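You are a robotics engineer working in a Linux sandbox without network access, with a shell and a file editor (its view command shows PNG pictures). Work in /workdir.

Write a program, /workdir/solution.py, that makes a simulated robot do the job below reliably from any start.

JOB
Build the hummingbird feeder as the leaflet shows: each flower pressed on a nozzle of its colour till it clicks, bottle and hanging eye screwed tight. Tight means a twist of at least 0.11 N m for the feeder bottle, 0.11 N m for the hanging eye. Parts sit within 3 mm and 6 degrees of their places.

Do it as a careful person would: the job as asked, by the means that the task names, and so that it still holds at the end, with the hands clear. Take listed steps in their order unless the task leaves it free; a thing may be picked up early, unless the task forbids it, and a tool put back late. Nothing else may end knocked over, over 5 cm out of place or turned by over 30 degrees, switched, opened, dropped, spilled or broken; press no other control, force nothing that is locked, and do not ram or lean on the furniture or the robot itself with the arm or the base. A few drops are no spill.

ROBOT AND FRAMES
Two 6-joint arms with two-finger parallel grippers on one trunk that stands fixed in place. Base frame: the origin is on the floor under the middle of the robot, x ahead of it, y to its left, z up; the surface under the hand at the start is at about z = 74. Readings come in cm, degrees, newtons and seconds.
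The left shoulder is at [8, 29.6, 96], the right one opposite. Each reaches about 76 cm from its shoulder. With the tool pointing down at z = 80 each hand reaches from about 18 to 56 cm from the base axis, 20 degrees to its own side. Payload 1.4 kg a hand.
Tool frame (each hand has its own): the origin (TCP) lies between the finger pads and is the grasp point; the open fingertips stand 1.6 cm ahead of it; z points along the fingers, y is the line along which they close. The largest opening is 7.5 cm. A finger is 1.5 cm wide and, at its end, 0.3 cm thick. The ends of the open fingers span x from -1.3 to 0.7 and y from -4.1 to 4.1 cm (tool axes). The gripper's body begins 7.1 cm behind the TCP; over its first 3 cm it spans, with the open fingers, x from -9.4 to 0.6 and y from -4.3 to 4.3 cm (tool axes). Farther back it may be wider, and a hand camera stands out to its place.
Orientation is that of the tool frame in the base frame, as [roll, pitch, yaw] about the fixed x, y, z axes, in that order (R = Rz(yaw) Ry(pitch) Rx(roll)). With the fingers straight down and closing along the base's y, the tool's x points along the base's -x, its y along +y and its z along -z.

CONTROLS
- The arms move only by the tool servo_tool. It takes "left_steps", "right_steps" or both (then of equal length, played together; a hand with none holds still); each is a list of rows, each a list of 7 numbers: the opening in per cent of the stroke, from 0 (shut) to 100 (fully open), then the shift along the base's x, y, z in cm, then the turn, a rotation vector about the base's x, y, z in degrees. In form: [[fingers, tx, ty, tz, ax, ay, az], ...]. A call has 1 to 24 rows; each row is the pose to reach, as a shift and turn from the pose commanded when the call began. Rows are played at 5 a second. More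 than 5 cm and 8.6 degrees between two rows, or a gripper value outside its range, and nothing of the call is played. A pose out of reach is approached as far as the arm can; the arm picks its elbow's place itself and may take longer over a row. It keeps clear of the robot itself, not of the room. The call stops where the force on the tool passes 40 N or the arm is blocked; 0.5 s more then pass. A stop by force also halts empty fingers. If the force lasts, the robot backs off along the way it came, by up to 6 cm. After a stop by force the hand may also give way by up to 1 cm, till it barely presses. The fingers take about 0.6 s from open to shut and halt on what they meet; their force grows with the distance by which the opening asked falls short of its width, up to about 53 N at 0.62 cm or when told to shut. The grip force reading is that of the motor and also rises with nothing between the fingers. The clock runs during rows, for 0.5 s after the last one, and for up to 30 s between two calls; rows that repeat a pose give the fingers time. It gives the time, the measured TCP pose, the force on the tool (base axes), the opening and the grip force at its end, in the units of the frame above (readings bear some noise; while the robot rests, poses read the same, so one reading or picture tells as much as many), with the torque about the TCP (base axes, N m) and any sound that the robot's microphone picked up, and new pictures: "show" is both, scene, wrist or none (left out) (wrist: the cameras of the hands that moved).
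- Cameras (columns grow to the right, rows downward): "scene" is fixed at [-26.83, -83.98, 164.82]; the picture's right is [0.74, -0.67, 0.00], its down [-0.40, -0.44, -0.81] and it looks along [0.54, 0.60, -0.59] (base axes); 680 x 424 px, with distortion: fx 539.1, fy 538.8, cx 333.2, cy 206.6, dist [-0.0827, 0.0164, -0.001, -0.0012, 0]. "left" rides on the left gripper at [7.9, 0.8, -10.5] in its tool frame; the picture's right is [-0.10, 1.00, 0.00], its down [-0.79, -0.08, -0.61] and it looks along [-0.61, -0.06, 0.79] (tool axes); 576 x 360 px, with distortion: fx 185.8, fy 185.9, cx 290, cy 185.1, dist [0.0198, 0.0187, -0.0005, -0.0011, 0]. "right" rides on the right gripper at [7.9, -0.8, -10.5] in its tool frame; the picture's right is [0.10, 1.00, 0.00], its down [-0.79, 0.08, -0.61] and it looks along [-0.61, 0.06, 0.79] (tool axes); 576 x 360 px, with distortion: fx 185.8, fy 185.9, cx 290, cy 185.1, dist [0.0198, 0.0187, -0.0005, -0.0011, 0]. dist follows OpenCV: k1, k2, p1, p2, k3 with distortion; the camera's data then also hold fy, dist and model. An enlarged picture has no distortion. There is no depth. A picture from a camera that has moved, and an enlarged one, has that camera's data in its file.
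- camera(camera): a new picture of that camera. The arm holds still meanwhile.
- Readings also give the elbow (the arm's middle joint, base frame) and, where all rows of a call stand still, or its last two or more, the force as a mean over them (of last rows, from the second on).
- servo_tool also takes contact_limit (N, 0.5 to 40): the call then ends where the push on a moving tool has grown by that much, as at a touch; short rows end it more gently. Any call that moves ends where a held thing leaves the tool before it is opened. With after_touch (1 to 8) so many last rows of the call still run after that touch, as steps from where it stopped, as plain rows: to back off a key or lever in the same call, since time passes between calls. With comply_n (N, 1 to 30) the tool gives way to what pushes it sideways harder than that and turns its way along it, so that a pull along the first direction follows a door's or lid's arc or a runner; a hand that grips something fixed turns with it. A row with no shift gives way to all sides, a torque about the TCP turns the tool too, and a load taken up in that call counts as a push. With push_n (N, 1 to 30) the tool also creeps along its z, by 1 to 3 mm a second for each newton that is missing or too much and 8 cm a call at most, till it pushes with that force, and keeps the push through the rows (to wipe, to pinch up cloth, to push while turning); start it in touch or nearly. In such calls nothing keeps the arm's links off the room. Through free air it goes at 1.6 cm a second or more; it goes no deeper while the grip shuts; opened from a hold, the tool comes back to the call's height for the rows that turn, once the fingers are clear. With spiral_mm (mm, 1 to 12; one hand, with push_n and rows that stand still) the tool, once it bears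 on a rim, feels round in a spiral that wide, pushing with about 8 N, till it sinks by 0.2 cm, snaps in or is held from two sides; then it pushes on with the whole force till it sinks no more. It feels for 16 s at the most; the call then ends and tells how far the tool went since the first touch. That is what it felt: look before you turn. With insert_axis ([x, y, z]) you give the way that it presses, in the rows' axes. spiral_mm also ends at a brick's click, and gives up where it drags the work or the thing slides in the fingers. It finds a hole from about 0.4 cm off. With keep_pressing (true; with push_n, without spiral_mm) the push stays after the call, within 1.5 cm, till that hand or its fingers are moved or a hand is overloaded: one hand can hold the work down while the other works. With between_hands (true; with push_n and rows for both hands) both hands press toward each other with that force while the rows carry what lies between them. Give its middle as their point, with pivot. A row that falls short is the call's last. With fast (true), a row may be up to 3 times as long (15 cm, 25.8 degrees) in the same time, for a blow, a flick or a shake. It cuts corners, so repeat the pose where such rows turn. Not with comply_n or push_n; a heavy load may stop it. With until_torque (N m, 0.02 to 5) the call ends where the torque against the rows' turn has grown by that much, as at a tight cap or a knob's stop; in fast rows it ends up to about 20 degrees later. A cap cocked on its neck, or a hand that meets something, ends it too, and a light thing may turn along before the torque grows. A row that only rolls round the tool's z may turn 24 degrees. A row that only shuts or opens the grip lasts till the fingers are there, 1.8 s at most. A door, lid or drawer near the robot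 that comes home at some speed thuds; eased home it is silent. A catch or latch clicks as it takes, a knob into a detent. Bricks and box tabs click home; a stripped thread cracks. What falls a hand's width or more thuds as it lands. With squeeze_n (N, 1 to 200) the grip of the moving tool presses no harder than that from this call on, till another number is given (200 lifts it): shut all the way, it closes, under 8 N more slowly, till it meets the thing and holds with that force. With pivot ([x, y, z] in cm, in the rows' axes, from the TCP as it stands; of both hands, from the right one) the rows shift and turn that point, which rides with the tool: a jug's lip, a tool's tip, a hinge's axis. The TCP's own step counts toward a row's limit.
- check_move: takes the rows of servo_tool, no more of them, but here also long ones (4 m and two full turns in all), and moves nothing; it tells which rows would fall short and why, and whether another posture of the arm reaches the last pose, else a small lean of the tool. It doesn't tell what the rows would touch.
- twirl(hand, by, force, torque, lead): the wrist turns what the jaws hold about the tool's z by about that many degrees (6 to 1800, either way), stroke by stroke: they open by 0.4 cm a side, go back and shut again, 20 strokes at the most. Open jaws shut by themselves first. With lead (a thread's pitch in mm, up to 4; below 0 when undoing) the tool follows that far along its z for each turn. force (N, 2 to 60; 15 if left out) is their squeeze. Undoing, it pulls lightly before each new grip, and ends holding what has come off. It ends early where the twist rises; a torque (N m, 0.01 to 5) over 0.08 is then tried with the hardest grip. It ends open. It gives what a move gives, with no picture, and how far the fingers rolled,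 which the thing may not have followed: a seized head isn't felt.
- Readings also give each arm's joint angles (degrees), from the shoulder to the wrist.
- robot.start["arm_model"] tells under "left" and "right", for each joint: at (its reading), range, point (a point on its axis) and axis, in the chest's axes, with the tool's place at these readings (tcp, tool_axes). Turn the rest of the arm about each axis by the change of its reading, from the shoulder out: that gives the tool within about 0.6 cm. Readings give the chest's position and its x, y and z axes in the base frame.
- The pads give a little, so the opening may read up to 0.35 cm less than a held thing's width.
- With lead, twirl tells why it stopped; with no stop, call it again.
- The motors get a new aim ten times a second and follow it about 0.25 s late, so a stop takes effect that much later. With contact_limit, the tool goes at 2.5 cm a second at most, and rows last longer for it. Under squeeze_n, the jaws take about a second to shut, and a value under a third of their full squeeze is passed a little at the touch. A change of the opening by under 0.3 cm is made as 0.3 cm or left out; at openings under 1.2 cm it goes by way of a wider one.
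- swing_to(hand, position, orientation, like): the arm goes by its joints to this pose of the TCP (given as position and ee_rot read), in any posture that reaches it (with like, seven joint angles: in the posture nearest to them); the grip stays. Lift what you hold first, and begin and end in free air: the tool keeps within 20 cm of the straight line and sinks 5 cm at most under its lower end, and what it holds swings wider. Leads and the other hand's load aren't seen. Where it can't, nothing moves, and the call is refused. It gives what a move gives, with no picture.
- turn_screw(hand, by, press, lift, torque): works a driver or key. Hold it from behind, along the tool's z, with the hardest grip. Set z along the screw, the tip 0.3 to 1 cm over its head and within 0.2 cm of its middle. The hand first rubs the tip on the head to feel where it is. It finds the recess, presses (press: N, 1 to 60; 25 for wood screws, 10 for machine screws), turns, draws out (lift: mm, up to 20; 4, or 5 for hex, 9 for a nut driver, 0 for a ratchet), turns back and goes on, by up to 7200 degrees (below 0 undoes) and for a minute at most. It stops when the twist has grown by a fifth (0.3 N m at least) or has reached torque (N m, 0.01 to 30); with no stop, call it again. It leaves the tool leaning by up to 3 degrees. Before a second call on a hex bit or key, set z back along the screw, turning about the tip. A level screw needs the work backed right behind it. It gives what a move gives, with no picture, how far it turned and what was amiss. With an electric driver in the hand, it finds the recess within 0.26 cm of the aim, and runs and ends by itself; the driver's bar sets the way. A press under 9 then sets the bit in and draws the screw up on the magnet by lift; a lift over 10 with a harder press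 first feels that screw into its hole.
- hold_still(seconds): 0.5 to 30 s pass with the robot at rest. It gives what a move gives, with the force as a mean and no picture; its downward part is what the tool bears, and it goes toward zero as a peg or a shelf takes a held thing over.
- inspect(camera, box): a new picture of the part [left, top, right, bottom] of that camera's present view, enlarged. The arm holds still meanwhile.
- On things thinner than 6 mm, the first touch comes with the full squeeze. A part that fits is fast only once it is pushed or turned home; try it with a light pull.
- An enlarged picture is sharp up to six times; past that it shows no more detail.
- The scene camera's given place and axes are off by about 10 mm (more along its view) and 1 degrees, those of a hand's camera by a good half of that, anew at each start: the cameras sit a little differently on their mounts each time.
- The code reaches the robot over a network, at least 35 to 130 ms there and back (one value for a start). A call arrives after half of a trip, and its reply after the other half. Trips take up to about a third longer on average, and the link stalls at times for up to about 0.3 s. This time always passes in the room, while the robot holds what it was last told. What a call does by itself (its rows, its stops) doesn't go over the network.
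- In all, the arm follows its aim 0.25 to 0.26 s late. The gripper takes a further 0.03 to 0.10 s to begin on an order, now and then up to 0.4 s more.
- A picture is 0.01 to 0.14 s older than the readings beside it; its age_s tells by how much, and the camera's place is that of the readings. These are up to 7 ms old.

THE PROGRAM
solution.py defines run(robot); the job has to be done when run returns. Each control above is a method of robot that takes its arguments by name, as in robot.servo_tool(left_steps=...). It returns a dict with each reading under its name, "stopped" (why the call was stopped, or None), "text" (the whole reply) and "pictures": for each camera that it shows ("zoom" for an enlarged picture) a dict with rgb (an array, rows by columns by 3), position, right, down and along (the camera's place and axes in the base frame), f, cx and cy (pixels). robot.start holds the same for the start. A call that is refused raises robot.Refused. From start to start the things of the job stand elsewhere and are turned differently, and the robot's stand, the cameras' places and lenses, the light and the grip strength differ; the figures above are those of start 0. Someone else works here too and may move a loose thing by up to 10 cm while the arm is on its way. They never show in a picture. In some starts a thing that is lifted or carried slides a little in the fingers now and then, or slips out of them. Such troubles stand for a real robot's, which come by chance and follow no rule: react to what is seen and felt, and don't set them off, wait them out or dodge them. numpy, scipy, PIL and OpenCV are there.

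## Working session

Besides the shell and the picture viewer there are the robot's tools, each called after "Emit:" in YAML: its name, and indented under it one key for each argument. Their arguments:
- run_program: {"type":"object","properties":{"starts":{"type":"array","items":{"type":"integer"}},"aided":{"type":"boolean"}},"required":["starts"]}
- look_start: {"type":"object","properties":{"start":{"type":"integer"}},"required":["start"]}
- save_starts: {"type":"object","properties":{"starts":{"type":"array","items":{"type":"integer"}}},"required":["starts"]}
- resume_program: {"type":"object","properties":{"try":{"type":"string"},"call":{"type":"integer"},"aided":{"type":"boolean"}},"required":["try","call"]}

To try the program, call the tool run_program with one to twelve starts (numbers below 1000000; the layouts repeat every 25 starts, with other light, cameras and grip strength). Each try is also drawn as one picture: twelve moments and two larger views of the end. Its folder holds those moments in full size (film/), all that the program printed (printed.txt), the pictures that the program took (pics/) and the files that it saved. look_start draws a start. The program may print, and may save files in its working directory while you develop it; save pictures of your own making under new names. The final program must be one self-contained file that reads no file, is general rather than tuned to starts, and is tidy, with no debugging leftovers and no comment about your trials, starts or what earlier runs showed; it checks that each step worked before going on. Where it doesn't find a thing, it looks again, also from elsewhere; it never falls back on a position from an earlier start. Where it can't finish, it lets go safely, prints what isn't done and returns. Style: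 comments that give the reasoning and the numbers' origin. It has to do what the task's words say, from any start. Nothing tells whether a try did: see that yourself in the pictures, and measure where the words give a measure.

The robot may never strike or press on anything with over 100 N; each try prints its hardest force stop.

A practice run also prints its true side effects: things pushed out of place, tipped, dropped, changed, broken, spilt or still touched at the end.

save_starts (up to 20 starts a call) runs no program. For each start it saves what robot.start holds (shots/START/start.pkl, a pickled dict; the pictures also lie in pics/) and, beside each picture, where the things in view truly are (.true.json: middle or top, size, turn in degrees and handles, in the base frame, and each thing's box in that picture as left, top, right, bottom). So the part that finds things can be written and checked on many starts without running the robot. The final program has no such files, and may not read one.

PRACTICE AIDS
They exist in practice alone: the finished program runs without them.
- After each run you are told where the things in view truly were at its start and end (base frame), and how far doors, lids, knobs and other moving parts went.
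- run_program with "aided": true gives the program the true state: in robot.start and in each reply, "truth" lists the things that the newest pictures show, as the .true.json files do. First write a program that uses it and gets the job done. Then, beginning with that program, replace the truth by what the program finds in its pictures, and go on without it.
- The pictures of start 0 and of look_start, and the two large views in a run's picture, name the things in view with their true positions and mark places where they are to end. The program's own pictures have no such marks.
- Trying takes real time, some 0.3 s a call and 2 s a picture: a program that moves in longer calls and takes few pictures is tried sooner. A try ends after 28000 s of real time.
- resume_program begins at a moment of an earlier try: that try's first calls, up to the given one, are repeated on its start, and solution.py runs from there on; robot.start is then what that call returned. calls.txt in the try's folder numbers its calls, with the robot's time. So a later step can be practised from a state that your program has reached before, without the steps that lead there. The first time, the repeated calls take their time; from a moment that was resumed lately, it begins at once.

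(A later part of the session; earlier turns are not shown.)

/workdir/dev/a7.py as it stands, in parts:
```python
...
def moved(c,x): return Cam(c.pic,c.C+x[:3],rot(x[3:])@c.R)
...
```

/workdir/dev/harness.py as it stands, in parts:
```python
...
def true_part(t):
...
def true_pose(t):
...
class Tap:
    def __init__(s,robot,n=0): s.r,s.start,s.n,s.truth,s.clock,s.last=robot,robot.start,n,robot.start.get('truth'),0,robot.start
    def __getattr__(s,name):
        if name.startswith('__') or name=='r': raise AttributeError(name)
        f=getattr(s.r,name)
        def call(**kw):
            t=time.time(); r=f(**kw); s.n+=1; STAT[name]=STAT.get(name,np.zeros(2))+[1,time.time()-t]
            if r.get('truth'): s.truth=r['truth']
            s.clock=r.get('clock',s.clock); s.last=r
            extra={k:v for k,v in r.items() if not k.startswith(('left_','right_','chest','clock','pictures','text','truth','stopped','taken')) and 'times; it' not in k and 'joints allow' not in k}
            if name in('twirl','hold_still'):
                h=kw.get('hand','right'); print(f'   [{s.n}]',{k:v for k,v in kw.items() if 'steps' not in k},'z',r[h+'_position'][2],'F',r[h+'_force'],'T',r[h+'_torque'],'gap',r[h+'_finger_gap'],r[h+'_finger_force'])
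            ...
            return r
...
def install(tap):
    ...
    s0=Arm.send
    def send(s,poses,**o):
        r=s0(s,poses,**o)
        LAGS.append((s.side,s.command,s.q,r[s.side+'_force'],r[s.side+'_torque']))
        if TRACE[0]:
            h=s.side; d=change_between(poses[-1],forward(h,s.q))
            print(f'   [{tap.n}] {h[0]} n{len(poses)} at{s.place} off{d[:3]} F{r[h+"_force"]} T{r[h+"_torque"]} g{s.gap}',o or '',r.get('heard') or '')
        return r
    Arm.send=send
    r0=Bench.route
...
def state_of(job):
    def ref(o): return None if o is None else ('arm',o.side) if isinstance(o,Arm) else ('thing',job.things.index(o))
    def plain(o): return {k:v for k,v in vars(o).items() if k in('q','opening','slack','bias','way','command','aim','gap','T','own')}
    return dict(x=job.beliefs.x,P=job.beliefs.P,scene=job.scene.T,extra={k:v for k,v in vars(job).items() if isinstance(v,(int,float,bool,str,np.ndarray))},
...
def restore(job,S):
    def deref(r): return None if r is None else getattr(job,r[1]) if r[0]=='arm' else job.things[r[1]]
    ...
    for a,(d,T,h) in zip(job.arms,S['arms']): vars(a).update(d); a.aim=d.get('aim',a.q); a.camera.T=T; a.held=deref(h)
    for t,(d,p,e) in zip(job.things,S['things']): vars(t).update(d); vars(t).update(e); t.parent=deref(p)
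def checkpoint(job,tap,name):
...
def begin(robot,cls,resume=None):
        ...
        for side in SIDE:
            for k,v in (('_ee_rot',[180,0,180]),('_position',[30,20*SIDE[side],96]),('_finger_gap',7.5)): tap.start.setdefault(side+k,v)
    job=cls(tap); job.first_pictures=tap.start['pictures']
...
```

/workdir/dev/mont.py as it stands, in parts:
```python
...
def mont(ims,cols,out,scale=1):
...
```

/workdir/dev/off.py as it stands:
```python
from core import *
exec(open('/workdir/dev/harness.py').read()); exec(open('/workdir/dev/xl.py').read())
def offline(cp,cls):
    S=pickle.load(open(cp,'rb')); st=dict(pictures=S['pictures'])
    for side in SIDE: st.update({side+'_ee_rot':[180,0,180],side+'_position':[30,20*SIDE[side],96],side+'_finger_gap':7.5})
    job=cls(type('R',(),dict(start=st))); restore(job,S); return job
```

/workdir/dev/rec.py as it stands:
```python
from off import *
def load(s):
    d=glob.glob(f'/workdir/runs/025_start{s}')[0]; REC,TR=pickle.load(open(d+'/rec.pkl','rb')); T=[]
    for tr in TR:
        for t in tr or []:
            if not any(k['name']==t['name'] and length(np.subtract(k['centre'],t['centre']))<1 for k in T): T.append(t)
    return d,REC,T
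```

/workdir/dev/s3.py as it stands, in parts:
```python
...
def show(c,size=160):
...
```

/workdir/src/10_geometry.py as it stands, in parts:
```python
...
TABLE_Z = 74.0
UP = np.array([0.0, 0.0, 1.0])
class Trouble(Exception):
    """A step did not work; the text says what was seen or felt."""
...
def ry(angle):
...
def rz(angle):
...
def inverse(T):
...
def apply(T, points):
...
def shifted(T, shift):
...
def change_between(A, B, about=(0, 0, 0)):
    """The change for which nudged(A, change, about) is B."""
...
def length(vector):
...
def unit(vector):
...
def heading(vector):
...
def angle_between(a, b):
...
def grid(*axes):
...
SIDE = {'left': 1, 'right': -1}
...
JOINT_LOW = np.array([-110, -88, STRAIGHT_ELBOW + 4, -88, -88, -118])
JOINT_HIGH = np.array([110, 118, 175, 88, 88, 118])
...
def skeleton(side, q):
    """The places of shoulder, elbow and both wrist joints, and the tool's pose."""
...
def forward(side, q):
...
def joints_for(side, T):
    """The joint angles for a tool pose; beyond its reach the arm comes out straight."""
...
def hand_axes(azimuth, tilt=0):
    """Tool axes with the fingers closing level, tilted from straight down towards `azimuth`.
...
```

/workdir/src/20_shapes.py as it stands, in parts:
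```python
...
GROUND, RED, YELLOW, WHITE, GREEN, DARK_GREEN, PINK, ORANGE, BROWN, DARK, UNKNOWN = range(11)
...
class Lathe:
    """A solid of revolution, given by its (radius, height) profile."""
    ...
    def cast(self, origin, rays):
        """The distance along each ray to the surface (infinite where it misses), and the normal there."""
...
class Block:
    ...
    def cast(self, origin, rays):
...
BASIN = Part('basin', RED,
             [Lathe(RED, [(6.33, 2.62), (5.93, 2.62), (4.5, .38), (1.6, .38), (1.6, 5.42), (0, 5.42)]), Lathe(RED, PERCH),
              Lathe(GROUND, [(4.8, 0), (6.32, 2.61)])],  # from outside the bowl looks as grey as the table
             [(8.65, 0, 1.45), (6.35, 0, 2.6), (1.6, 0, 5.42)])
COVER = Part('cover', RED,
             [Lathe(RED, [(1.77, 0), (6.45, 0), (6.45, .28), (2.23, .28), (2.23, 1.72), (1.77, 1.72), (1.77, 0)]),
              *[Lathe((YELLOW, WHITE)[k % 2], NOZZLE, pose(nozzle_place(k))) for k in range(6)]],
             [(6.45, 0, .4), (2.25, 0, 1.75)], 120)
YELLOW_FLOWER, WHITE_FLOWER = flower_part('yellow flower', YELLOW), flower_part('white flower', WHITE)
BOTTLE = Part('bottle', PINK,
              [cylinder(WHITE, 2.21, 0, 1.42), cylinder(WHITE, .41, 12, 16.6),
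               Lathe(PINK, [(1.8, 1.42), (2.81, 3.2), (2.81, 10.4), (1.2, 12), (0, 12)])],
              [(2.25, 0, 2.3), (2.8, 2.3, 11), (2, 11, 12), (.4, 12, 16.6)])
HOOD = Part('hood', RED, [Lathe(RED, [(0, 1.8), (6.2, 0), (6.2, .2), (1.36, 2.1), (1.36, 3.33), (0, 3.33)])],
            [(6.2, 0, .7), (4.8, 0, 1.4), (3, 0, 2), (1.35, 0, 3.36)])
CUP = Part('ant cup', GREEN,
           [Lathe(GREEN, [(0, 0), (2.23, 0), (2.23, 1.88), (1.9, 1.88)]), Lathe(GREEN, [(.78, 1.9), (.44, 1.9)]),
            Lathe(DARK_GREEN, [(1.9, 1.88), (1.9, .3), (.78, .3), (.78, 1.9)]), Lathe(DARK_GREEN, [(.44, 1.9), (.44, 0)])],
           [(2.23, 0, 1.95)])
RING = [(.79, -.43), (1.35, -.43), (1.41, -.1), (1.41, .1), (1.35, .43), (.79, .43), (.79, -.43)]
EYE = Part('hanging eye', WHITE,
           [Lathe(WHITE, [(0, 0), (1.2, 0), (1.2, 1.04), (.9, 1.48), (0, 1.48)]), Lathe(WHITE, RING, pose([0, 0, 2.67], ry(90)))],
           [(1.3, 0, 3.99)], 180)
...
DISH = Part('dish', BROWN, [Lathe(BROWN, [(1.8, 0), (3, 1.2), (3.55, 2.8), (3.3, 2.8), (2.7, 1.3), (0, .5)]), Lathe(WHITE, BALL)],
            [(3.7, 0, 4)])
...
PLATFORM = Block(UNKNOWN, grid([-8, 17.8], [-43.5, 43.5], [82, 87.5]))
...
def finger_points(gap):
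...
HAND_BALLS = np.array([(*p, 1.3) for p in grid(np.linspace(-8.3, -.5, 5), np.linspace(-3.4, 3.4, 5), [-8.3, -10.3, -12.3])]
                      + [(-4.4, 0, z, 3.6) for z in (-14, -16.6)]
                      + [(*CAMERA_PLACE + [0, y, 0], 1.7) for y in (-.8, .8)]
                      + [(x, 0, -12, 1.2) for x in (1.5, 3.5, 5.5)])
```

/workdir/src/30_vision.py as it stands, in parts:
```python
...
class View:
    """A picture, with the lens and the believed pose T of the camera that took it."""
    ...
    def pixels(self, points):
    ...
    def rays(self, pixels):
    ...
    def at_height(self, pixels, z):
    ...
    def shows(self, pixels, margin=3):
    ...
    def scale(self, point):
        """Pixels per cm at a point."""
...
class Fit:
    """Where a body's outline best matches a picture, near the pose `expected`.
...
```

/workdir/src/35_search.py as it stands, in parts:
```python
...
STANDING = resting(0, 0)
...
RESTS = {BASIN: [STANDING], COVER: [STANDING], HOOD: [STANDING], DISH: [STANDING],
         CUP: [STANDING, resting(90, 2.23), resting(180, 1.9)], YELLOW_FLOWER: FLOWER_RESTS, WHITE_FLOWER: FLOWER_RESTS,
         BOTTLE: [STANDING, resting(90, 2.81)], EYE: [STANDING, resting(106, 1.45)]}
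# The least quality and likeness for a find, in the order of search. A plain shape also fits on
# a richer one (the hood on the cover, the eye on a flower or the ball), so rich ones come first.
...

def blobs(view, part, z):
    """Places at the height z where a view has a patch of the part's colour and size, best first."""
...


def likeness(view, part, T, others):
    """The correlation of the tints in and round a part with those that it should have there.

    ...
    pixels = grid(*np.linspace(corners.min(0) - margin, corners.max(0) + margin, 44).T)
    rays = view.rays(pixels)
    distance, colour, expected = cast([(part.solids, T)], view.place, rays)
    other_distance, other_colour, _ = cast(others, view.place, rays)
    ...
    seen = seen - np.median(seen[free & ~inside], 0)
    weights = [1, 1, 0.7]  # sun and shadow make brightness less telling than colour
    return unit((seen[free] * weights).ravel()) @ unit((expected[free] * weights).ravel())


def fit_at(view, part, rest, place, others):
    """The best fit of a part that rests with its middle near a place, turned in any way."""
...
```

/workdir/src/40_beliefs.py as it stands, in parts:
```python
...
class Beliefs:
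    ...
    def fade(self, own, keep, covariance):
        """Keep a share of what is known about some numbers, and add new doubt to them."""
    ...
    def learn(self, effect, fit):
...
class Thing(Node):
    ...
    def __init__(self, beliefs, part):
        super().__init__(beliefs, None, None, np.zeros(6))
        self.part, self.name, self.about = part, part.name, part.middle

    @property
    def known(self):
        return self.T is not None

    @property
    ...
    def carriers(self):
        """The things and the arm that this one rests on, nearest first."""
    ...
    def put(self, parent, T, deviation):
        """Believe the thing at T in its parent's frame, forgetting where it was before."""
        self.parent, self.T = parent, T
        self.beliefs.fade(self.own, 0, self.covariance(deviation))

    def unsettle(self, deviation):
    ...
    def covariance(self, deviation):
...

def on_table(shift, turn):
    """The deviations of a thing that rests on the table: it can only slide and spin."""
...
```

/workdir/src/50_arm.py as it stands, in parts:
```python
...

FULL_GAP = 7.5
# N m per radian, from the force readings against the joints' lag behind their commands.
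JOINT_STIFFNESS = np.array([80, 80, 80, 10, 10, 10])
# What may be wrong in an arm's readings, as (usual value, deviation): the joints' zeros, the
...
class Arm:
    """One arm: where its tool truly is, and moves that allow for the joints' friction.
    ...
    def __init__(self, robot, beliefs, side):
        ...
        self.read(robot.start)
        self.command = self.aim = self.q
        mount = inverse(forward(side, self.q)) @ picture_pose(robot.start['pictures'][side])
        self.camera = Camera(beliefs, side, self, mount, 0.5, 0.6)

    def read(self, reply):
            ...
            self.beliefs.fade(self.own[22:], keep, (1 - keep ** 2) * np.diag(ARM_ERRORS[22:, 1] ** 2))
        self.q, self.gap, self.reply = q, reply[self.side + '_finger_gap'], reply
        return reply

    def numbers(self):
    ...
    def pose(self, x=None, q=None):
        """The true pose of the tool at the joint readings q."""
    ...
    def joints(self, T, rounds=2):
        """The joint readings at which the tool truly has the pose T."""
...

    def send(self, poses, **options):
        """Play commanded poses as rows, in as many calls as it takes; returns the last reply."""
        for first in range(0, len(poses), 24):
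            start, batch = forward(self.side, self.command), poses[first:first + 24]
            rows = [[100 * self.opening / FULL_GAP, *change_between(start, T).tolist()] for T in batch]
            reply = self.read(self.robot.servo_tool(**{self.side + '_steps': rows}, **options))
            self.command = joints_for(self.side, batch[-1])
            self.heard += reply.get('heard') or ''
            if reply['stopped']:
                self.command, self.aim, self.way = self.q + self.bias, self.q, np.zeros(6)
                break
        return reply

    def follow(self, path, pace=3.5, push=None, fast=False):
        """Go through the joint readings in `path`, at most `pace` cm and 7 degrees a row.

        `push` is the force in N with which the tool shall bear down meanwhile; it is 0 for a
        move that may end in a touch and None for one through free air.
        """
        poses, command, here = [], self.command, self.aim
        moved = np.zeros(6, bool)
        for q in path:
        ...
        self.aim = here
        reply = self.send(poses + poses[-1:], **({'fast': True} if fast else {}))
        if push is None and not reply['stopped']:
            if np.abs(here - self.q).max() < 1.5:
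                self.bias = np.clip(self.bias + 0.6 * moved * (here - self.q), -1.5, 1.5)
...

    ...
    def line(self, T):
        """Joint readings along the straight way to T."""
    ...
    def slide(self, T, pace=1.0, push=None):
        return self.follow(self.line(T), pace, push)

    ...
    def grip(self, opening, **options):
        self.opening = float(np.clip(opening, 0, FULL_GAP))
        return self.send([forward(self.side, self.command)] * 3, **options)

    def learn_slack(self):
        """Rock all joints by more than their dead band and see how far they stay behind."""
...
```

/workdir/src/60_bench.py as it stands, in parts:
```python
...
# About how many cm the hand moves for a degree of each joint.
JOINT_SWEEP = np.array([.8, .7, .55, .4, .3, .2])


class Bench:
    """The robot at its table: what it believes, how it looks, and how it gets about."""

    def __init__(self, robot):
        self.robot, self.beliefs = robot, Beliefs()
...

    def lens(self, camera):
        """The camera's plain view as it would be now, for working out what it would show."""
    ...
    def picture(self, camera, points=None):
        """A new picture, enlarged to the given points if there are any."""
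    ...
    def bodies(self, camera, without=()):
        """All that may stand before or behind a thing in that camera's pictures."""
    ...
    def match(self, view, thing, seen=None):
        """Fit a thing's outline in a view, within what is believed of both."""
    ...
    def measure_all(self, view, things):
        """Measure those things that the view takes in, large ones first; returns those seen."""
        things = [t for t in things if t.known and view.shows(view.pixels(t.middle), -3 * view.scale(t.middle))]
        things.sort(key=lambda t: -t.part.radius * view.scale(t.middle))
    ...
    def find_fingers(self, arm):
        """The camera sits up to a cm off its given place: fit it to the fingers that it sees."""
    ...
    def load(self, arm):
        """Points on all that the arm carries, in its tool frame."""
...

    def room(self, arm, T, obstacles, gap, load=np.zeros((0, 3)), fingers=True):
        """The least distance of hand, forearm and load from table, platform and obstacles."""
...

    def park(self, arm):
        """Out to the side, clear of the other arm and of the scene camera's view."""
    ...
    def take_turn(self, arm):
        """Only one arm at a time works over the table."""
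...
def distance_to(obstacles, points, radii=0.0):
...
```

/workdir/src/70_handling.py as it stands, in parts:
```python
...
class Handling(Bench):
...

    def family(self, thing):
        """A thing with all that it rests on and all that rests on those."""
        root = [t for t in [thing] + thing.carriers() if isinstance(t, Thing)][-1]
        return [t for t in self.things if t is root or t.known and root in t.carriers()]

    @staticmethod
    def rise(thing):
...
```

View /workdir/pics/a.png

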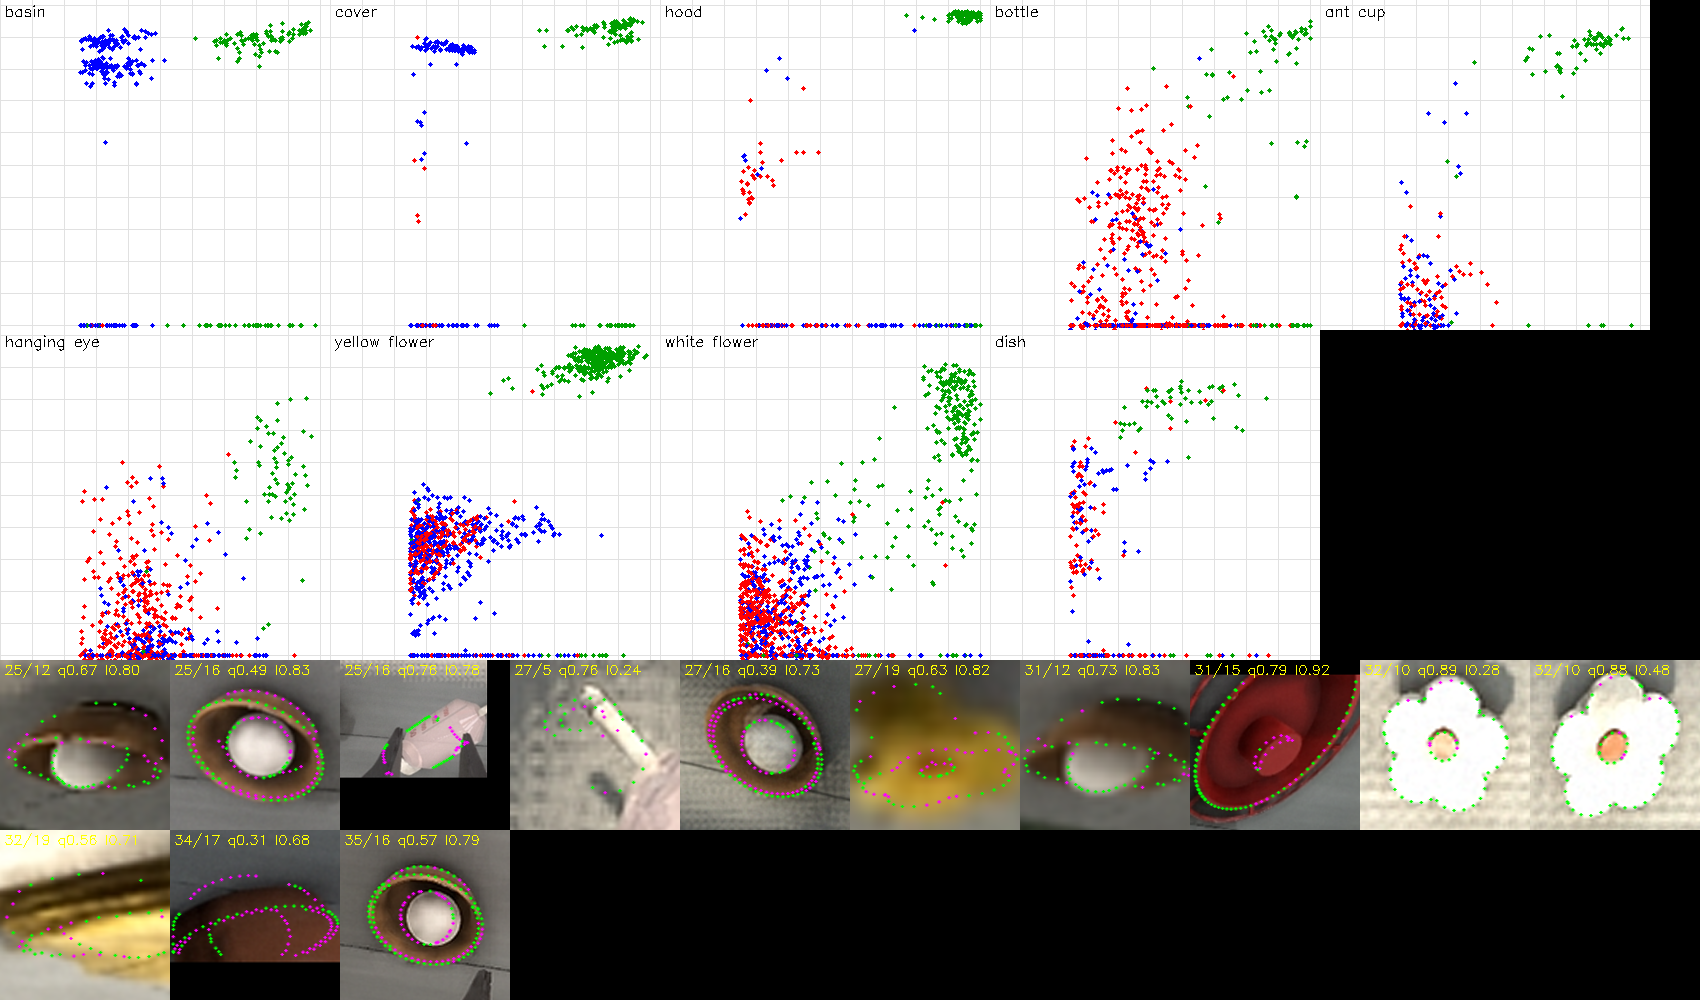

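```bash
cd /workdir; grep -h "^fingers" runs/025_*/log.txt | cut -c1-14 | sort | uniq -c; python3 - <<'E'
p='src/35_search.py'; s=open(p).read()
old=s[s.index("# The least quality and likeness"):s.index("def blobs")]
s=s.replace(old,"""# The least sum of quality and likeness for a find; it lies between what a part scores and what
# other things score for it. A plain shape also fits on a richer one (the hood on the cover, the
# eye on a flower or the ball), so the rich ones are searched for first.
LEAST_SCORE = {BASIN: 1.48, COVER: 1.5, HOOD: 1.76, CUP: 1.35, YELLOW_FLOWER: 1.38, DISH: 1.12,
               BOTTLE: 1.38, WHITE_FLOWER: 1.15, EYE: 1.15}


""")
open(p,'w').write(s)

p='src/40_beliefs.py'; s=open(p).read()
s=s.replace("""        super().__init__(beliefs, None, None, np.zeros(6))
        self.part, self.name, self.about = part, part.name, part.middle

    @property
    def known(self):
        return self.T is not None
""","""        super().__init__(beliefs, None, np.eye(4), np.zeros(6))
        self.part, self.name, self.about = part, part.name, part.middle
        # `rests` are the ways in which it may be resting when it is searched for. Only things
        # whose shape and turn are well known are `tracked`, that is, measured in every picture.
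        self.found, self.rests, self.tracked = False, RESTS[part][-1:] if part in (BOTTLE, EYE) else [STANDING], part is not DISH

    @property
    def known(self):
        return self.found and (not isinstance(self.parent, Thing) or self.parent.known)
""")
s=s.replace("""        self.parent, self.T = parent, T
        self.beliefs.fade(self.own, 0, self.covariance(deviation))
""","""        self.found, self.parent, self.T = True, parent, T
        self.beliefs.fade(self.own, 0, self.covariance(deviation))

    def lose(self):
        \"\"\"It is somewhere on the table, and may have fallen over.\"\"\"
        self.found, self.parent, self.T, self.rests = False, None, self.pose(), RESTS[self.part]
""")
open(p,'w').write(s)

p='src/50_arm.py'; s=open(p).read()
old=s[s.index("    def send(self"):s.index("    def follow(self")]
s=s.replace(old,'''    def send(self, poses, **options):
        """Play commanded poses as rows, in as many calls as it takes."""
        for first in range(0, len(poses), 24):
            start, batch = forward(self.side, self.command), poses[first:first + 24]
            rows = [[100 * self.opening / FULL_GAP, *change_between(start, T).tolist()] for T in batch]
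            try:
                reply = self.robot.servo_tool(**{self.side + '_steps': rows}, **options)
            except self.robot.Refused as refusal:
                self.aim = self.q
                raise Trouble(f'a move of the {self.side} hand was refused: {refusal}') from refusal
            self.read(reply)
            self.command = joints_for(self.side, batch[-1])
            self.heard += reply.get('heard') or ''
            if reply['stopped']:
                self.command, self.aim, self.way = self.q + self.bias, self.q, np.zeros(6)
                raise Trouble(f'the {self.side} hand was stopped: {reply["stopped"]}')
            if self.held is not None and self.gap < EMPTY_GAP:
                self.aim = self.q
                raise Trouble(f'the {self.held.name} has left the {self.side} hand')

''')
s=s.replace("FULL_GAP = 7.5\n","FULL_GAP = 7.5\nEMPTY_GAP = 0.35  # half of the thinnest place that is gripped, the eye's ring\n")
s=s.replace("""        reply = self.send(poses + poses[-1:], **({'fast': True} if fast else {}))
        if push is None and not reply['stopped']:
""","""        self.send(poses + poses[-1:], **({'fast': True} if fast else {}))
        if push is None:
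""").replace("""            self.aim = self.q
        return reply

    def strain""","""            self.aim = self.q

    def strain""")
s=s.replace("        return self.follow(self.line(T), pace, push)","        self.follow(self.line(T), pace, push)").replace("        return self.send([forward(self.side, self.command)] * 3, **options)","        self.send([forward(self.side, self.command)] * 3, **options)")
s=s.replace("""        self.q, self.gap, self.reply = q, reply[self.side + '_finger_gap'], reply
        return reply
""","""        self.q, self.gap, self.twist = q, reply[self.side + '_finger_gap'], reply[self.side + '_torque'][2]
""")
open(p,'w').write(s)

p='src/60_bench.py'; s=open(p).read()
s=s.replace("""things = [t for t in things if t.known and view.shows(""","""things = [t for t in things if t.known and t.tracked and view.shows(""")
old=s[s.index("    def room(self"):s.index("    def park(self")]
s=s.replace(old,'''    def room(self, arm, T, obstacles, points=np.zeros((0, 3))):
        """How far hand, forearm and more points of the tool frame are from the table, the
        platform, the obstacles and the leaflet."""
        elbow, pitch = skeleton(arm.side, joints_for(arm.side, T))[0][1:3]
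        radii = np.r_[HAND_BALLS[:, 3], np.full(7, 4.0), np.zeros(len(points))]
        points = np.vstack([apply(T, HAND_BALLS[:, :3]), np.linspace(elbow, pitch, 7), apply(T, points)])
        height = points[:, 2] - TABLE_Z
        plate = np.maximum(PLATFORM.corners.min(0) - points, points - PLATFORM.corners.max(0))
        gaps = np.array([height, length(np.maximum(plate, 0)) - 0.5, LEAFLET_X + 0.5 * height - points[:, 0]])
        return np.insert((gaps - radii).min(1), 2, distance_to(obstacles, points, radii))

    def route(self, arm, T, wanted):
        """Joint readings on a way to T that keeps the `wanted` room, or None.

        Where the straight way is barred, trees grow from both ends till they meet (RRT-connect).
        """
        obstacles = self.obstacles(arm)
        points = np.vstack([self.load(arm)] + [finger_points(gap) for gap in (arm.gap, arm.opening or arm.gap)])
        start, goal, ends = arm.q, arm.joints(T), [arm.pose(), T]
        rooms = [self.room(arm, end, obstacles, points) for end in ends]

        def free(q):
            # Near either end, the need grows from the room that this end has.
            here = arm.pose(q=q)
            needs = [room - 0.3 + 0.25 * length(here[:3, 3] - end[:3, 3]) for room, end in zip(rooms, ends)]
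            return (self.room(arm, here, obstacles, points) >= np.min([wanted, *needs], 0)).all()

        def steps(a, b):
            return np.linspace(a, b, int(2 + length((b - a) * JOINT_SWEEP) / 1.5))[1:]

        def grow(tree, target):
            way = min(tree, key=lambda way: length((way[-1] - target) * JOINT_SWEEP))
            for k, q in enumerate(itertools.takewhile(free, steps(way[-1], target))):
                way = way + [q]
                if k % 3 == 2:
                    tree.append(way)
            return way

        trees, halfway = [[[start]], [[goal]]], forward(arm.side, (start + goal) / 2)
        arches = [goal] + [joints_for(arm.side, shifted(halfway, rise * UP)) for rise in (3, 6, 10, 15)]
        for k in range(300):
            anywhere = start + self.random.random() * (goal - start) + self.random.normal(size=6) * min(3 + k, 25)
            first = grow(trees[k % 2], np.clip(arches[k] if k < len(arches) else anywhere, JOINT_LOW + 1, JOINT_HIGH - 1))
            second = grow(trees[1 - k % 2], first[-1])
            if np.allclose(first[-1], second[-1]):
                way = (first + second[::-1])[::-1 if k % 2 else 1]
                for _ in range(40 if k else 0):
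                    i, j = sorted(self.random.integers(len(way), size=2))
                    cut = list(steps(way[i], way[j]))
                    if len(cut) < j - i and all(map(free, cut)):
                        way[i + 1:j + 1] = cut
                return way[2:-1:2] + [goal] if k else [goal]
        return None

    def travel(self, arm, T):
        way = self.route(arm, T, WAY_ROOM) or self.route(arm, T, WAY_ROOM / 2)
        if way is None:
            raise Trouble(f'there is no free way for the {arm.side} hand')
        arm.follow(way)
        if length(arm.place - T[:3, 3]) > 2:
            raise Trouble(f'the {arm.side} hand did not get where it should')

''')
s=s.replace("""JOINT_SWEEP = np.array([.8, .7, .55, .4, .3, .2])
""","""JOINT_SWEEP = np.array([.8, .7, .55, .4, .3, .2])
# The leaflet stands at the far side of the table, no nearer than this, and leans back by 1 in 2.
LEAFLET_X = 70
# The room to keep on the way from table, platform, things and leaflet. Over the table it is more
# than the small parts are high, in case one has been moved unseen.
WAY_ROOM = np.array([4.5, 2, 2, 0])
""")
open(p,'w').write(s)
E
cat > src/65_survey.py <<'E'


# ------------------------------------------------------- finding the parts

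# Six overlapping patches of the table, each enough for one enlarged picture.
PATCHES = [grid([x - 19, x + 19], [y - 23, y + 23], [TABLE_Z]) for x in (35, 65) for y in (-39, 0, 39)]
# Places from which a hand looks over the table: bearing from the arm's foot (counted outwards),
# distance, height and tilt. The first three take in all that the arm can reach.
LOOKOUTS = [(-40, 36, 97, 5), (-5, 42, 99, 15), (25, 34, 97, 0),
            (-25, 46, 90, 10), (10, 46, 90, 10), (-60, 42, 97, 0), (0, 26, 95, -10), (-15, 56, 90, 25)]


class Survey(Bench):

    def missing(self):
        return [thing for thing in self.things if not thing.found and thing is not self.dish]

    def search(self, view, wanted):
        """Search the table in a view for things of one kind; returns those that were found."""
        part, found = wanted[0].part, []
        for place in blobs(view, part, apply(wanted[0].rests[-1], part.middle)[2])[:10]:
            # A patch belongs to the thing that was right there, else to one that is missing, else
            # to the nearest one, which someone may have moved by 10 cm.
            claims = {t: length((t.middle - place)[:2]) if t.found else 3.5 for t in wanted if t not in found}
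            thing = min(claims, key=claims.get, default=None)
            if thing is None or claims[thing] > 14 or view.scale(place) < (6 if part is EYE else 3.3):
                continue
            family = self.family(thing)
            others = self.bodies(view.camera, family)
            if cast(others, view.place, unit(place - view.place)[None])[1][0] != GROUND:
                continue
            if distance_to(self.obstacles(None, family), place[None]) < 0.5:
                continue
            riders = [(t.part.solids, inverse(thing.pose()) @ t.pose()) for t in family if t is not thing]
            score, T, rest = max((sighting(view, part, rest, place, others, riders) for rest in thing.rests), key=lambda s: s[0])
            if score > LEAST_SCORE[part]:
                self.adopt(view, thing, T, rest)
                found.append(thing)
        return found

    def adopt(self, view, thing, T, rest):
        """Believe that a thing rests on the table where the view seems to show it at T."""
        upright = abs(rest[2, 2]) > 0.99
        rested = pose(R=rz(heading(T[:3, 0] * rest[0, 0] if upright else T[:3, 2]))) @ rest
        middle = apply(rested, thing.about)
        rested = shifted(rested, view.at_height(view.pixels(apply(T, thing.about)), middle[2]) - middle)
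        thing.put(None, rested, on_table(10, 20, upright))
        thing.rests = [rest]
        effect, fit = self.match(view, thing, T)
        if fit.count:
            self.beliefs.learn(effect, fit)

    def update(self, view):
        """Measure all that a view shows, and search it for what is missing or has been moved."""
        seen = self.measure_all(view, self.things)
        for part in LEAST_SCORE:
            wanted = [t for t in self.things if t.part is part and t.parent is None and t not in seen]
            if wanted:
                view.T = view.camera.pose()
                seen += self.search(view, wanted)
        return seen

    def sweep(self, camera, only_missing=True):
        """Go over the table with a camera: one plain picture, then patch by patch."""
        if camera is not self.scene:
            self.update(self.picture(camera))
        for patch in PATCHES:
            lens = self.lens(camera)
            if (self.missing() or not only_missing) and lens.shows(lens.pixels(patch.mean(0))):
                self.update(self.picture(camera, patch))

    def look_out(self, arm, lookout):
        """Take the hand to a lookout; false if the feeder is in the way there."""
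        bearing, distance, z, tilt = lookout
        bearing *= SIDE[arm.side]
        T = pose(arm.foot[:3, 3] * [1, 1, 0] + rz(bearing) @ [distance, 0, z], hand_axes(bearing, tilt))
        if self.room(arm, T, self.obstacles(arm), finger_points(FULL_GAP))[2] < 3:
            return False
        self.take_turn(arm)
        self.travel(arm, T)
        return True

    def survey(self):
        """Find all parts, and with their help the errors of arms and cameras."""
        for arm in self.arms:
            self.park(arm)
        self.sweep(self.scene, only_missing=False)
        for arm in self.arms[::-1]:
            fingers_seen = False
            for lookout in LOOKOUTS[:3]:
                self.look_out(arm, lookout)
                if not fingers_seen:
                    arm.learn_slack()
                    fingers_seen = self.find_fingers(arm)
                self.update(self.picture(arm.camera))
            if not fingers_seen:
                raise Trouble(f'the {arm.side} camera does not show its fingers')
        self.hunt()

    def hunt(self):
        """Look from more and more places until no part is missing."""
        arms = sorted(self.arms, key=lambda arm: -arm.place[0])
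        for lookouts in (LOOKOUTS[:3], LOOKOUTS[3:]):
            for arm in arms:
                for lookout in lookouts:
                    if self.missing() and self.look_out(arm, lookout):
                        self.sweep(arm.camera)
                        self.sweep(self.scene)
            for thing in self.missing():
                thing.rests = RESTS[thing.part]
        if self.missing():
            raise Trouble(f'the {self.missing()[0].name} is nowhere to be seen')
E
python3 - <<'E'
p='/workdir/src/35_search.py'; s=open(p).read()
old=s[s.index("def fit_at("):]
s=s.replace(old,'''def sighting(view, part, rest, place, others, riders):
    """(score, pose, rest) of a part that rests with its middle near a place, turned in any way.

    `riders` are the bodies that sit on the part, in its frame.
    """
    def fit_near(T, doubt):
        return Fit(view, part.solids, part.middle, T, doubt, others + [(solids, T @ U) for solids, U in riders])

    period = part.period if abs(rest[2, 2]) > 0.99 else 360
    count = max(1, int(np.ceil(period / 40)))
    place = view.at_height(view.pixels(place), apply(rest, part.middle)[2])
    # A camera that is two degrees off misjudges the distance of a place on the table by 5 %.
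    doubt = np.diag([0.2 + 0.1 * max(2 * part.radius, part.height)] * 3 + [2, 2, 1 + period / count / 4]) ** 2
    doubt[:3, :3] += np.outer(place - view.place, place - view.place) * 0.05 ** 2
    turns = [pose(R=rz(period * k / count)) @ rest for k in range(count)]
    best = max((fit_near(shifted(T, place - apply(T, part.middle)), doubt) for T in turns), key=lambda fit: fit.quality)
    best = max(best, fit_near(best.T, doubt / 4), key=lambda fit: fit.quality)
    return best.quality + likeness(view, part, best.T, best.others), best.T, rest
''')
open(p,'w').write(s)
p='/workdir/src/40_beliefs.py'; s=open(p).read()
old=s[s.index("def on_table"):]
s=s.replace(old,'''def on_table(shift, turn, upright=True):
    """The deviations of a thing that rests on the table: it slides and spins, and rocks if it lies."""
    return [shift, shift, 0.02, 0.15, 0.15, turn] if upright else [shift, shift, 0.05, 1.5, 1.5, turn]
''')
open(p,'w').write(s)
p='/workdir/src/60_bench.py'; s=open(p).read()
s=s.replace('''    def lens(self, camera):''','''    def family(self, thing):
        """A thing with all that it rests on and all that rests on those."""
        root = [t for t in [thing] + thing.carriers() if isinstance(t, Thing)][-1]
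        return [t for t in self.things if t is root or root in t.carriers()]

    def lens(self, camera):''')
open(p,'w').write(s)
p='/workdir/dev/harness.py'; s=open(p).read()
s=s.replace("        if name.startswith('__') or name=='r': raise AttributeError(name)\n","        if name.startswith('__') or name=='r': raise AttributeError(name)\n        if name=='Refused': return s.r.Refused\n")
old=s[s.index("    def send(s,poses,**o):"):s.index("    Arm.send=send")]
s=s.replace(old,'''    def send(s,poses,**o):
        s0(s,poses,**o); r=tap.last
        if TRACE[0]:
            h=s.side; d=change_between(poses[-1],forward(h,s.q))
            print(f'   [{tap.n}] {h[0]} n{len(poses)} at{s.place} off{d[:3]} F{r[h+"_force"]} T{r[h+"_torque"]} g{s.gap}',o or '',r.get('heard') or '')
''')
s=s.replace("in('q','opening','slack','bias','way','command','aim','gap','T','own')","in('q','opening','slack','bias','way','command','aim','gap','T','own','rests')")
s=s.replace("vars(t).update(d); vars(t).update(e); t.parent=deref(p)","vars(t).update(d); vars(t).update(e); t.parent=deref(p); t.T=np.eye(4) if t.T is None else t.T")
s=s.replace("(('_ee_rot',[180,0,180]),","(('_torque',[0,0,0]),('_ee_rot',[180,0,180]),")
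open(p,'w').write(s)
p='/workdir/dev/off.py'; s=open(p).read()
s=s.replace("st.update({","st.update({side+'_torque':[0,0,0],")
open(p,'w').write(s)
E
cat > dev/s8.py <<'E'
from rec import *
for s in map(int,sys.argv[1:]):
    d,REC,TR=load(s); job=offline(d+'/cp_cal.pkl',Survey); t0=time.time(); R={r['label']:r for r in REC}; log=[]
    for lab in [f'patch{i}' for i in range(6)]+['right2','right1','right0','left2','left1','left0']:
        r=R[lab]
        for a,q,g in zip(job.arms,r['q'],r['gap']):
            a.read({a.side+'_position':forward(a.side,q)[:3,3],a.side+'_ee_rot':Rotation.from_matrix(forward(a.side,q)[:3,:3]).as_euler('xyz',degrees=True),a.side+'_finger_gap':g,a.side+'_torque':[0,0,0]})
        cam={'scene':job.scene,'left':job.left.camera,'right':job.right.camera}[r['cam']]
        n=len(job.update(View(r['pic'],cam))); log.append(f'{n}/{len(job.missing())}')
    errs=[]
    for t in TR:
        c=[k for k in job.things if k.part is true_part(t) and k.known]
        if c:
            k=min(c,key=lambda k:length(k.middle-t['centre'])); e=length(k.middle-apply(true_pose(t),k.about)); a=angle_between(k.pose()[:3,2],true_pose(t)[:3,2])
            errs.append((round(e,1),k.name,round(a)))
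    print(s,round(time.time()-t0),' '.join(log),[t.name for t in job.things if not t.known],sorted(errs)[-2:],'median',sorted(errs)[6][0],'ang',max(e[2] for e in errs),flush=True)
E
cd dev; export OMP_NUM_THREADS=1; (python3 s8.py 25 26 27 28 29 30 &  python3 s8.py 31 32 33 34 35 36; wait) 2>&1 | sed 's/np.float64//g'
```

```text
     24 fingers True [
<string>:216: RuntimeWarning: invalid value encountered in divide
<string>:216: RuntimeWarning: invalid value encountered in divide
31 18 10/2 6/2 5/1 6/1 9/1 7/1 6/0 7/0 5/0 8/0 8/0 7/0 ['dish'] [((1.5), 'yellow flower', 0), ((1.6), 'white flower', 0)] median 1.1 ang 1
25 19 5/8 5/5 6/1 5/1 6/1 7/1 8/1 6/1 5/1 7/1 7/1 5/0 [] [((2.1), 'bottle', 2), ((2.7), 'dish', 0)] median 1.7 ang 2
32 12 6/7 7/2 4/0 6/0 9/0 3/0 9/0 9/0 6/0 11/0 11/0 7/0 [] [((1.1), 'hood', 0), ((1.3), 'dish', 0)] median 0.9 ang 1
26 14 3/9 9/3 7/0 6/0 9/0 6/0 7/0 10/0 4/0 8/0 10/0 7/0 [] [((0.9), 'yellow flower', 0), ((1.3), 'dish', 0)] median 0.8 ang 1
27 15 4/9 9/3 5/2 5/1 10/1 6/1 6/1 10/1 6/1 10/1 9/1 7/1 ['hanging eye'] [((2.2), 'white flower', 0), ((2.2), 'yellow flower', 0)] median 1.9 ang 0
33 20 3/10 6/5 5/2 4/2 5/1 3/1 8/1 7/1 4/1 8/0 8/0 5/0 [] [((1.4), 'hood', 0), ((1.5), 'hanging eye', 1)] median 1.1 ang 1
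28 15 4/9 11/0 8/0 5/0 10/0 8/0 9/0 10/0 5/0 10/0 8/0 6/0 [] [((1.6), 'hood', 0), ((1.9), 'dish', 0)] median 1.3 ang 1
34 16 4/9 9/2 5/0 6/0 9/0 5/0 7/0 6/0 6/0 8/0 8/0 5/0 [] [((1.1), 'dish', 0), ((1.1), 'hood', 0)] median 0.7 ang 1
35 14 4/9 7/4 5/1 5/1 8/1 5/0 8/0 8/0 5/0 9/0 8/0 7/0 [] [((1.4), 'yellow flower', 0), ((1.5), 'white flower', 0)] median 1.1 ang 1
29 19 4/9 5/5 4/3 5/3 6/3 6/2 5/0 9/0 5/0 9/0 8/0 6/0 [] [((1.4), 'white flower', 0), ((1.5), 'yellow flower', 0)] median 1.0 ang 1
36 10 6/7 9/1 6/0 9/0 11/0 5/0 7/0 10/0 5/0 9/0 8/0 6/0 [] [((1.4), 'dish', 0), ((1.4), 'hood', 0)] median 1.2 ang 1
30 20 3/10 5/6 5/2 4/1 6/0 7/0 8/0 7/0 5/0 9/0 8/0 6/0 [] [((1.9), 'ant cup', 0), ((2.3), 'dish', 0)] median 1.1 ang 2
```

```bash
cd /workdir/dev; cat > s9.py <<'E'
from s3 import *
cs=[c for c in C if c['s']==27 and c['name']=='hanging eye' and c['ok']]
mont([show(c,200) for c in cs][:9],9,'../pics/a.png')
E
python3 s9.py 2>&1 | grep -v Warn; sed -i "s/\['right2','right1','right0','left2','left1','left0'\]/['right2','right1','right0','right3','left2','left1','left0','left3']/; s/'ang',max(e\[2\] for e in errs)/'ang',max(e[2] for e in errs),[k.middle-apply(true_pose(t),k.about) for t in TR for k in (job.basin,job.hood) if k.part is true_part(t)],np.sqrt(np.diag(job.beliefs.P)[job.basin.own[:2]])/" s8.py;  export OMP_NUM_THREADS=1; (python3 s8.py 25 27 28 &  python3 s8.py 30 33 36; wait) 2>&1 | sed 's/np.float64//g; s/.*median//' | grep -v Warn
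```

```text
 1.6 ang 2 [array([-1.28,  0.06, -0.02]), array([-1.77,  0.26,  0.01])] [0.51 0.54]
 1.0 ang 2 [array([-1.41,  0.04, -0.03]), array([-1.61,  0.21,  0.01])] [0.52 0.61]
 1.9 ang 0 [array([-1.72,  0.11, -0.03]), array([-2.04,  0.36, -0.  ])] [0.52 0.57]
 1.0 ang 1 [array([-1.22, -0.18, -0.03]), array([-1.34,  0.05,  0.  ])] [0.54 0.59]
 1.2 ang 1 [array([-1.44, -0.29, -0.03]), array([-1.51, -0.01,  0.  ])] [0.53 0.69]
 1.1 ang 1 [array([-0.66, -0.5 , -0.01]), array([-1.29, -0.23, -0.  ])] [0.52 0.59]
```

View /workdir/pics/a.png

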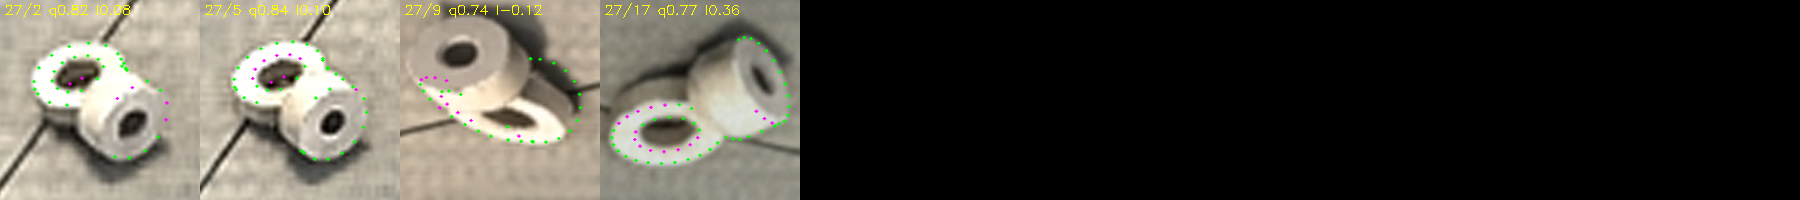

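```bash
cd /workdir; python3 - <<'E'
p='src/35_search.py'; s=open(p).read()
s=s.replace("""    weights = [1, 1, 0.7]""","""    seen[~inside, 2] = np.maximum(seen[~inside, 2], 0)  # a shadow beside the part does not speak against it
    weights = [1, 1, 0.7]""")
s=s.replace("""    rays = view.rays(pixels)
    distance, colour, expected""","""    rays = view.rays(pixels)
    distance, colour, expected""")
open(p,'w').write(s)
p='src/20_shapes.py'; s=open(p).read()
s=s.replace("""           [Lathe(WHITE, [(0, 0), (1.2, 0), (1.2, 1.04), (.9, 1.48), (0, 1.48)]), Lathe(WHITE, RING, pose([0, 0, 2.67], ry(90)))],""","""           [Lathe(WHITE, [(.42, 0), (1.2, 0), (1.2, 1.04), (.9, 1.48), (0, 1.48)]), Lathe(DARK, [(0, 0), (.42, 0)]),
            Lathe(WHITE, RING, pose([0, 0, 2.67], ry(90)))],""")
open(p,'w').write(s)
E
cd dev; cat > s10.py <<'E'
from rec import *
X=[]
for s in map(int,sys.argv[2:]):
    d,REC,TR=load(s); job=offline(d+'/cp_cal.pkl',Survey); R={r['label']:r for r in REC}
    for t in TR:
        part=true_part(t); th=next((k for k in job.things if k.part is part and not k.found),None)
        if th: th.put(None,true_pose(t),[.04,.04,.03,.3,.3,1])
    for lab in [f'patch{i}' for i in range(6)]+['right2','right1','right0','right3','left2','left1','left0','left3']:
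        r=R[lab]
        for a,q,g in zip(job.arms,r['q'],r['gap']):
            a.read({a.side+'_position':forward(a.side,q)[:3,3],a.side+'_ee_rot':Rotation.from_matrix(forward(a.side,q)[:3,:3]).as_euler('xyz',degrees=True),a.side+'_finger_gap':g,a.side+'_torque':[0,0,0]})
        cam={'scene':job.scene,'left':job.left.camera,'right':job.right.camera}[r['cam']]
        job.measure_all(View(r['pic'],cam),job.things)
    x=job.beliefs.x; X.append(np.r_[x[job.left.own][:22],x[job.right.own][:22],x[job.scene.own],x[job.left.camera.own],x[job.right.camera.own]])
pickle.dump(X,open(f'x{sys.argv[1]}.pkl','wb'))
E
export OMP_NUM_THREADS=1; (python3 s10.py a 25 26 27 28 29 30 &  python3 s10.py b 31 32 33 34 35 36; wait) 2>&1 | grep -v Warn; python3 - <<'E'
import pickle,numpy as np
np.set_printoptions(precision=2,suppress=True,linewidth=200)
X=np.array(pickle.load(open('xa.pkl','rb'))+pickle.load(open('xb.pkl','rb')))
for n,a,b in(('L',0,22),('R',22,44),('scene',44,50),('cams',50,62)): print(n,X[:,a:b].mean(0)); print(' sd',X[:,a:b].std(0))
print(X[:,44:50])
E
```

```text
L [-0.08  0.46  0.76 -0.62  0.33 -0.45  0.26 -0.09 -0.27 -0.12 -1.09  0.02  0.1   0.04 -0.35  0.12 -0.31 -0.01  0.25  0.33  0.6   0.4 ]
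 sd [0.27 0.36 0.56 0.7  1.22 1.83 0.48 0.18 0.13 0.15 0.33 0.05 0.02 0.02 0.01 0.11 0.09 0.1  0.03 0.03 0.08 0.  ]
R [ 0.08  0.22  1.28  0.14  0.21 -1.48  0.82 -0.05 -0.1   0.01 -0.98  0.06  0.14 -0.02 -0.34 -0.07 -0.38  0.09  0.29  0.38  0.63  0.4 ]
 sd [0.38 0.3  0.96 1.54 1.33 2.06 0.99 0.25 0.25 0.21 0.33 0.07 0.03 0.03 0.01 0.12 0.12 0.1  0.05 0.07 0.16 0.  ]
scene [-0.04  0.18 -1.03  0.05  0.27  0.37]
 sd [0.57 0.98 1.1  0.66 0.55 0.62]
cams [ 0.05  0.09 -0.38  0.09  0.18  0.03 -0.24  0.01  0.2  -0.1   0.25 -0.02]
 sd [0.48 0.31 0.51 0.24 0.23 0.29 0.39 0.33 0.37 0.33 0.2  0.2 ]
[[-0.43 -0.4  -3.25 -0.11  0.49  0.82]
 [-0.15 -0.21 -1.21  0.3   1.21 -0.05]
 [ 0.71  0.82 -1.19 -0.57  1.33 -0.38]
 [ 0.54  1.11 -0.77 -0.42  0.44 -0.13]
 [ 0.82  0.65 -1.51  0.21 -0.16  0.58]
 [ 0.55 -1.51 -2.24  0.75  0.51  0.86]
 [-0.41  1.45 -0.03 -0.29  0.07 -0.68]
 [-1.07  1.25 -0.8  -0.68  0.11  1.28]
 [-0.81  0.25 -1.16  0.14 -0.66  1.29]
 [-0.03 -1.68  1.26 -0.96 -0.32 -0.16]
 [-0.07  0.64 -1.45  1.03  0.24  0.52]
 [-0.14 -0.28  0.05  1.2  -0.01  0.46]]
```

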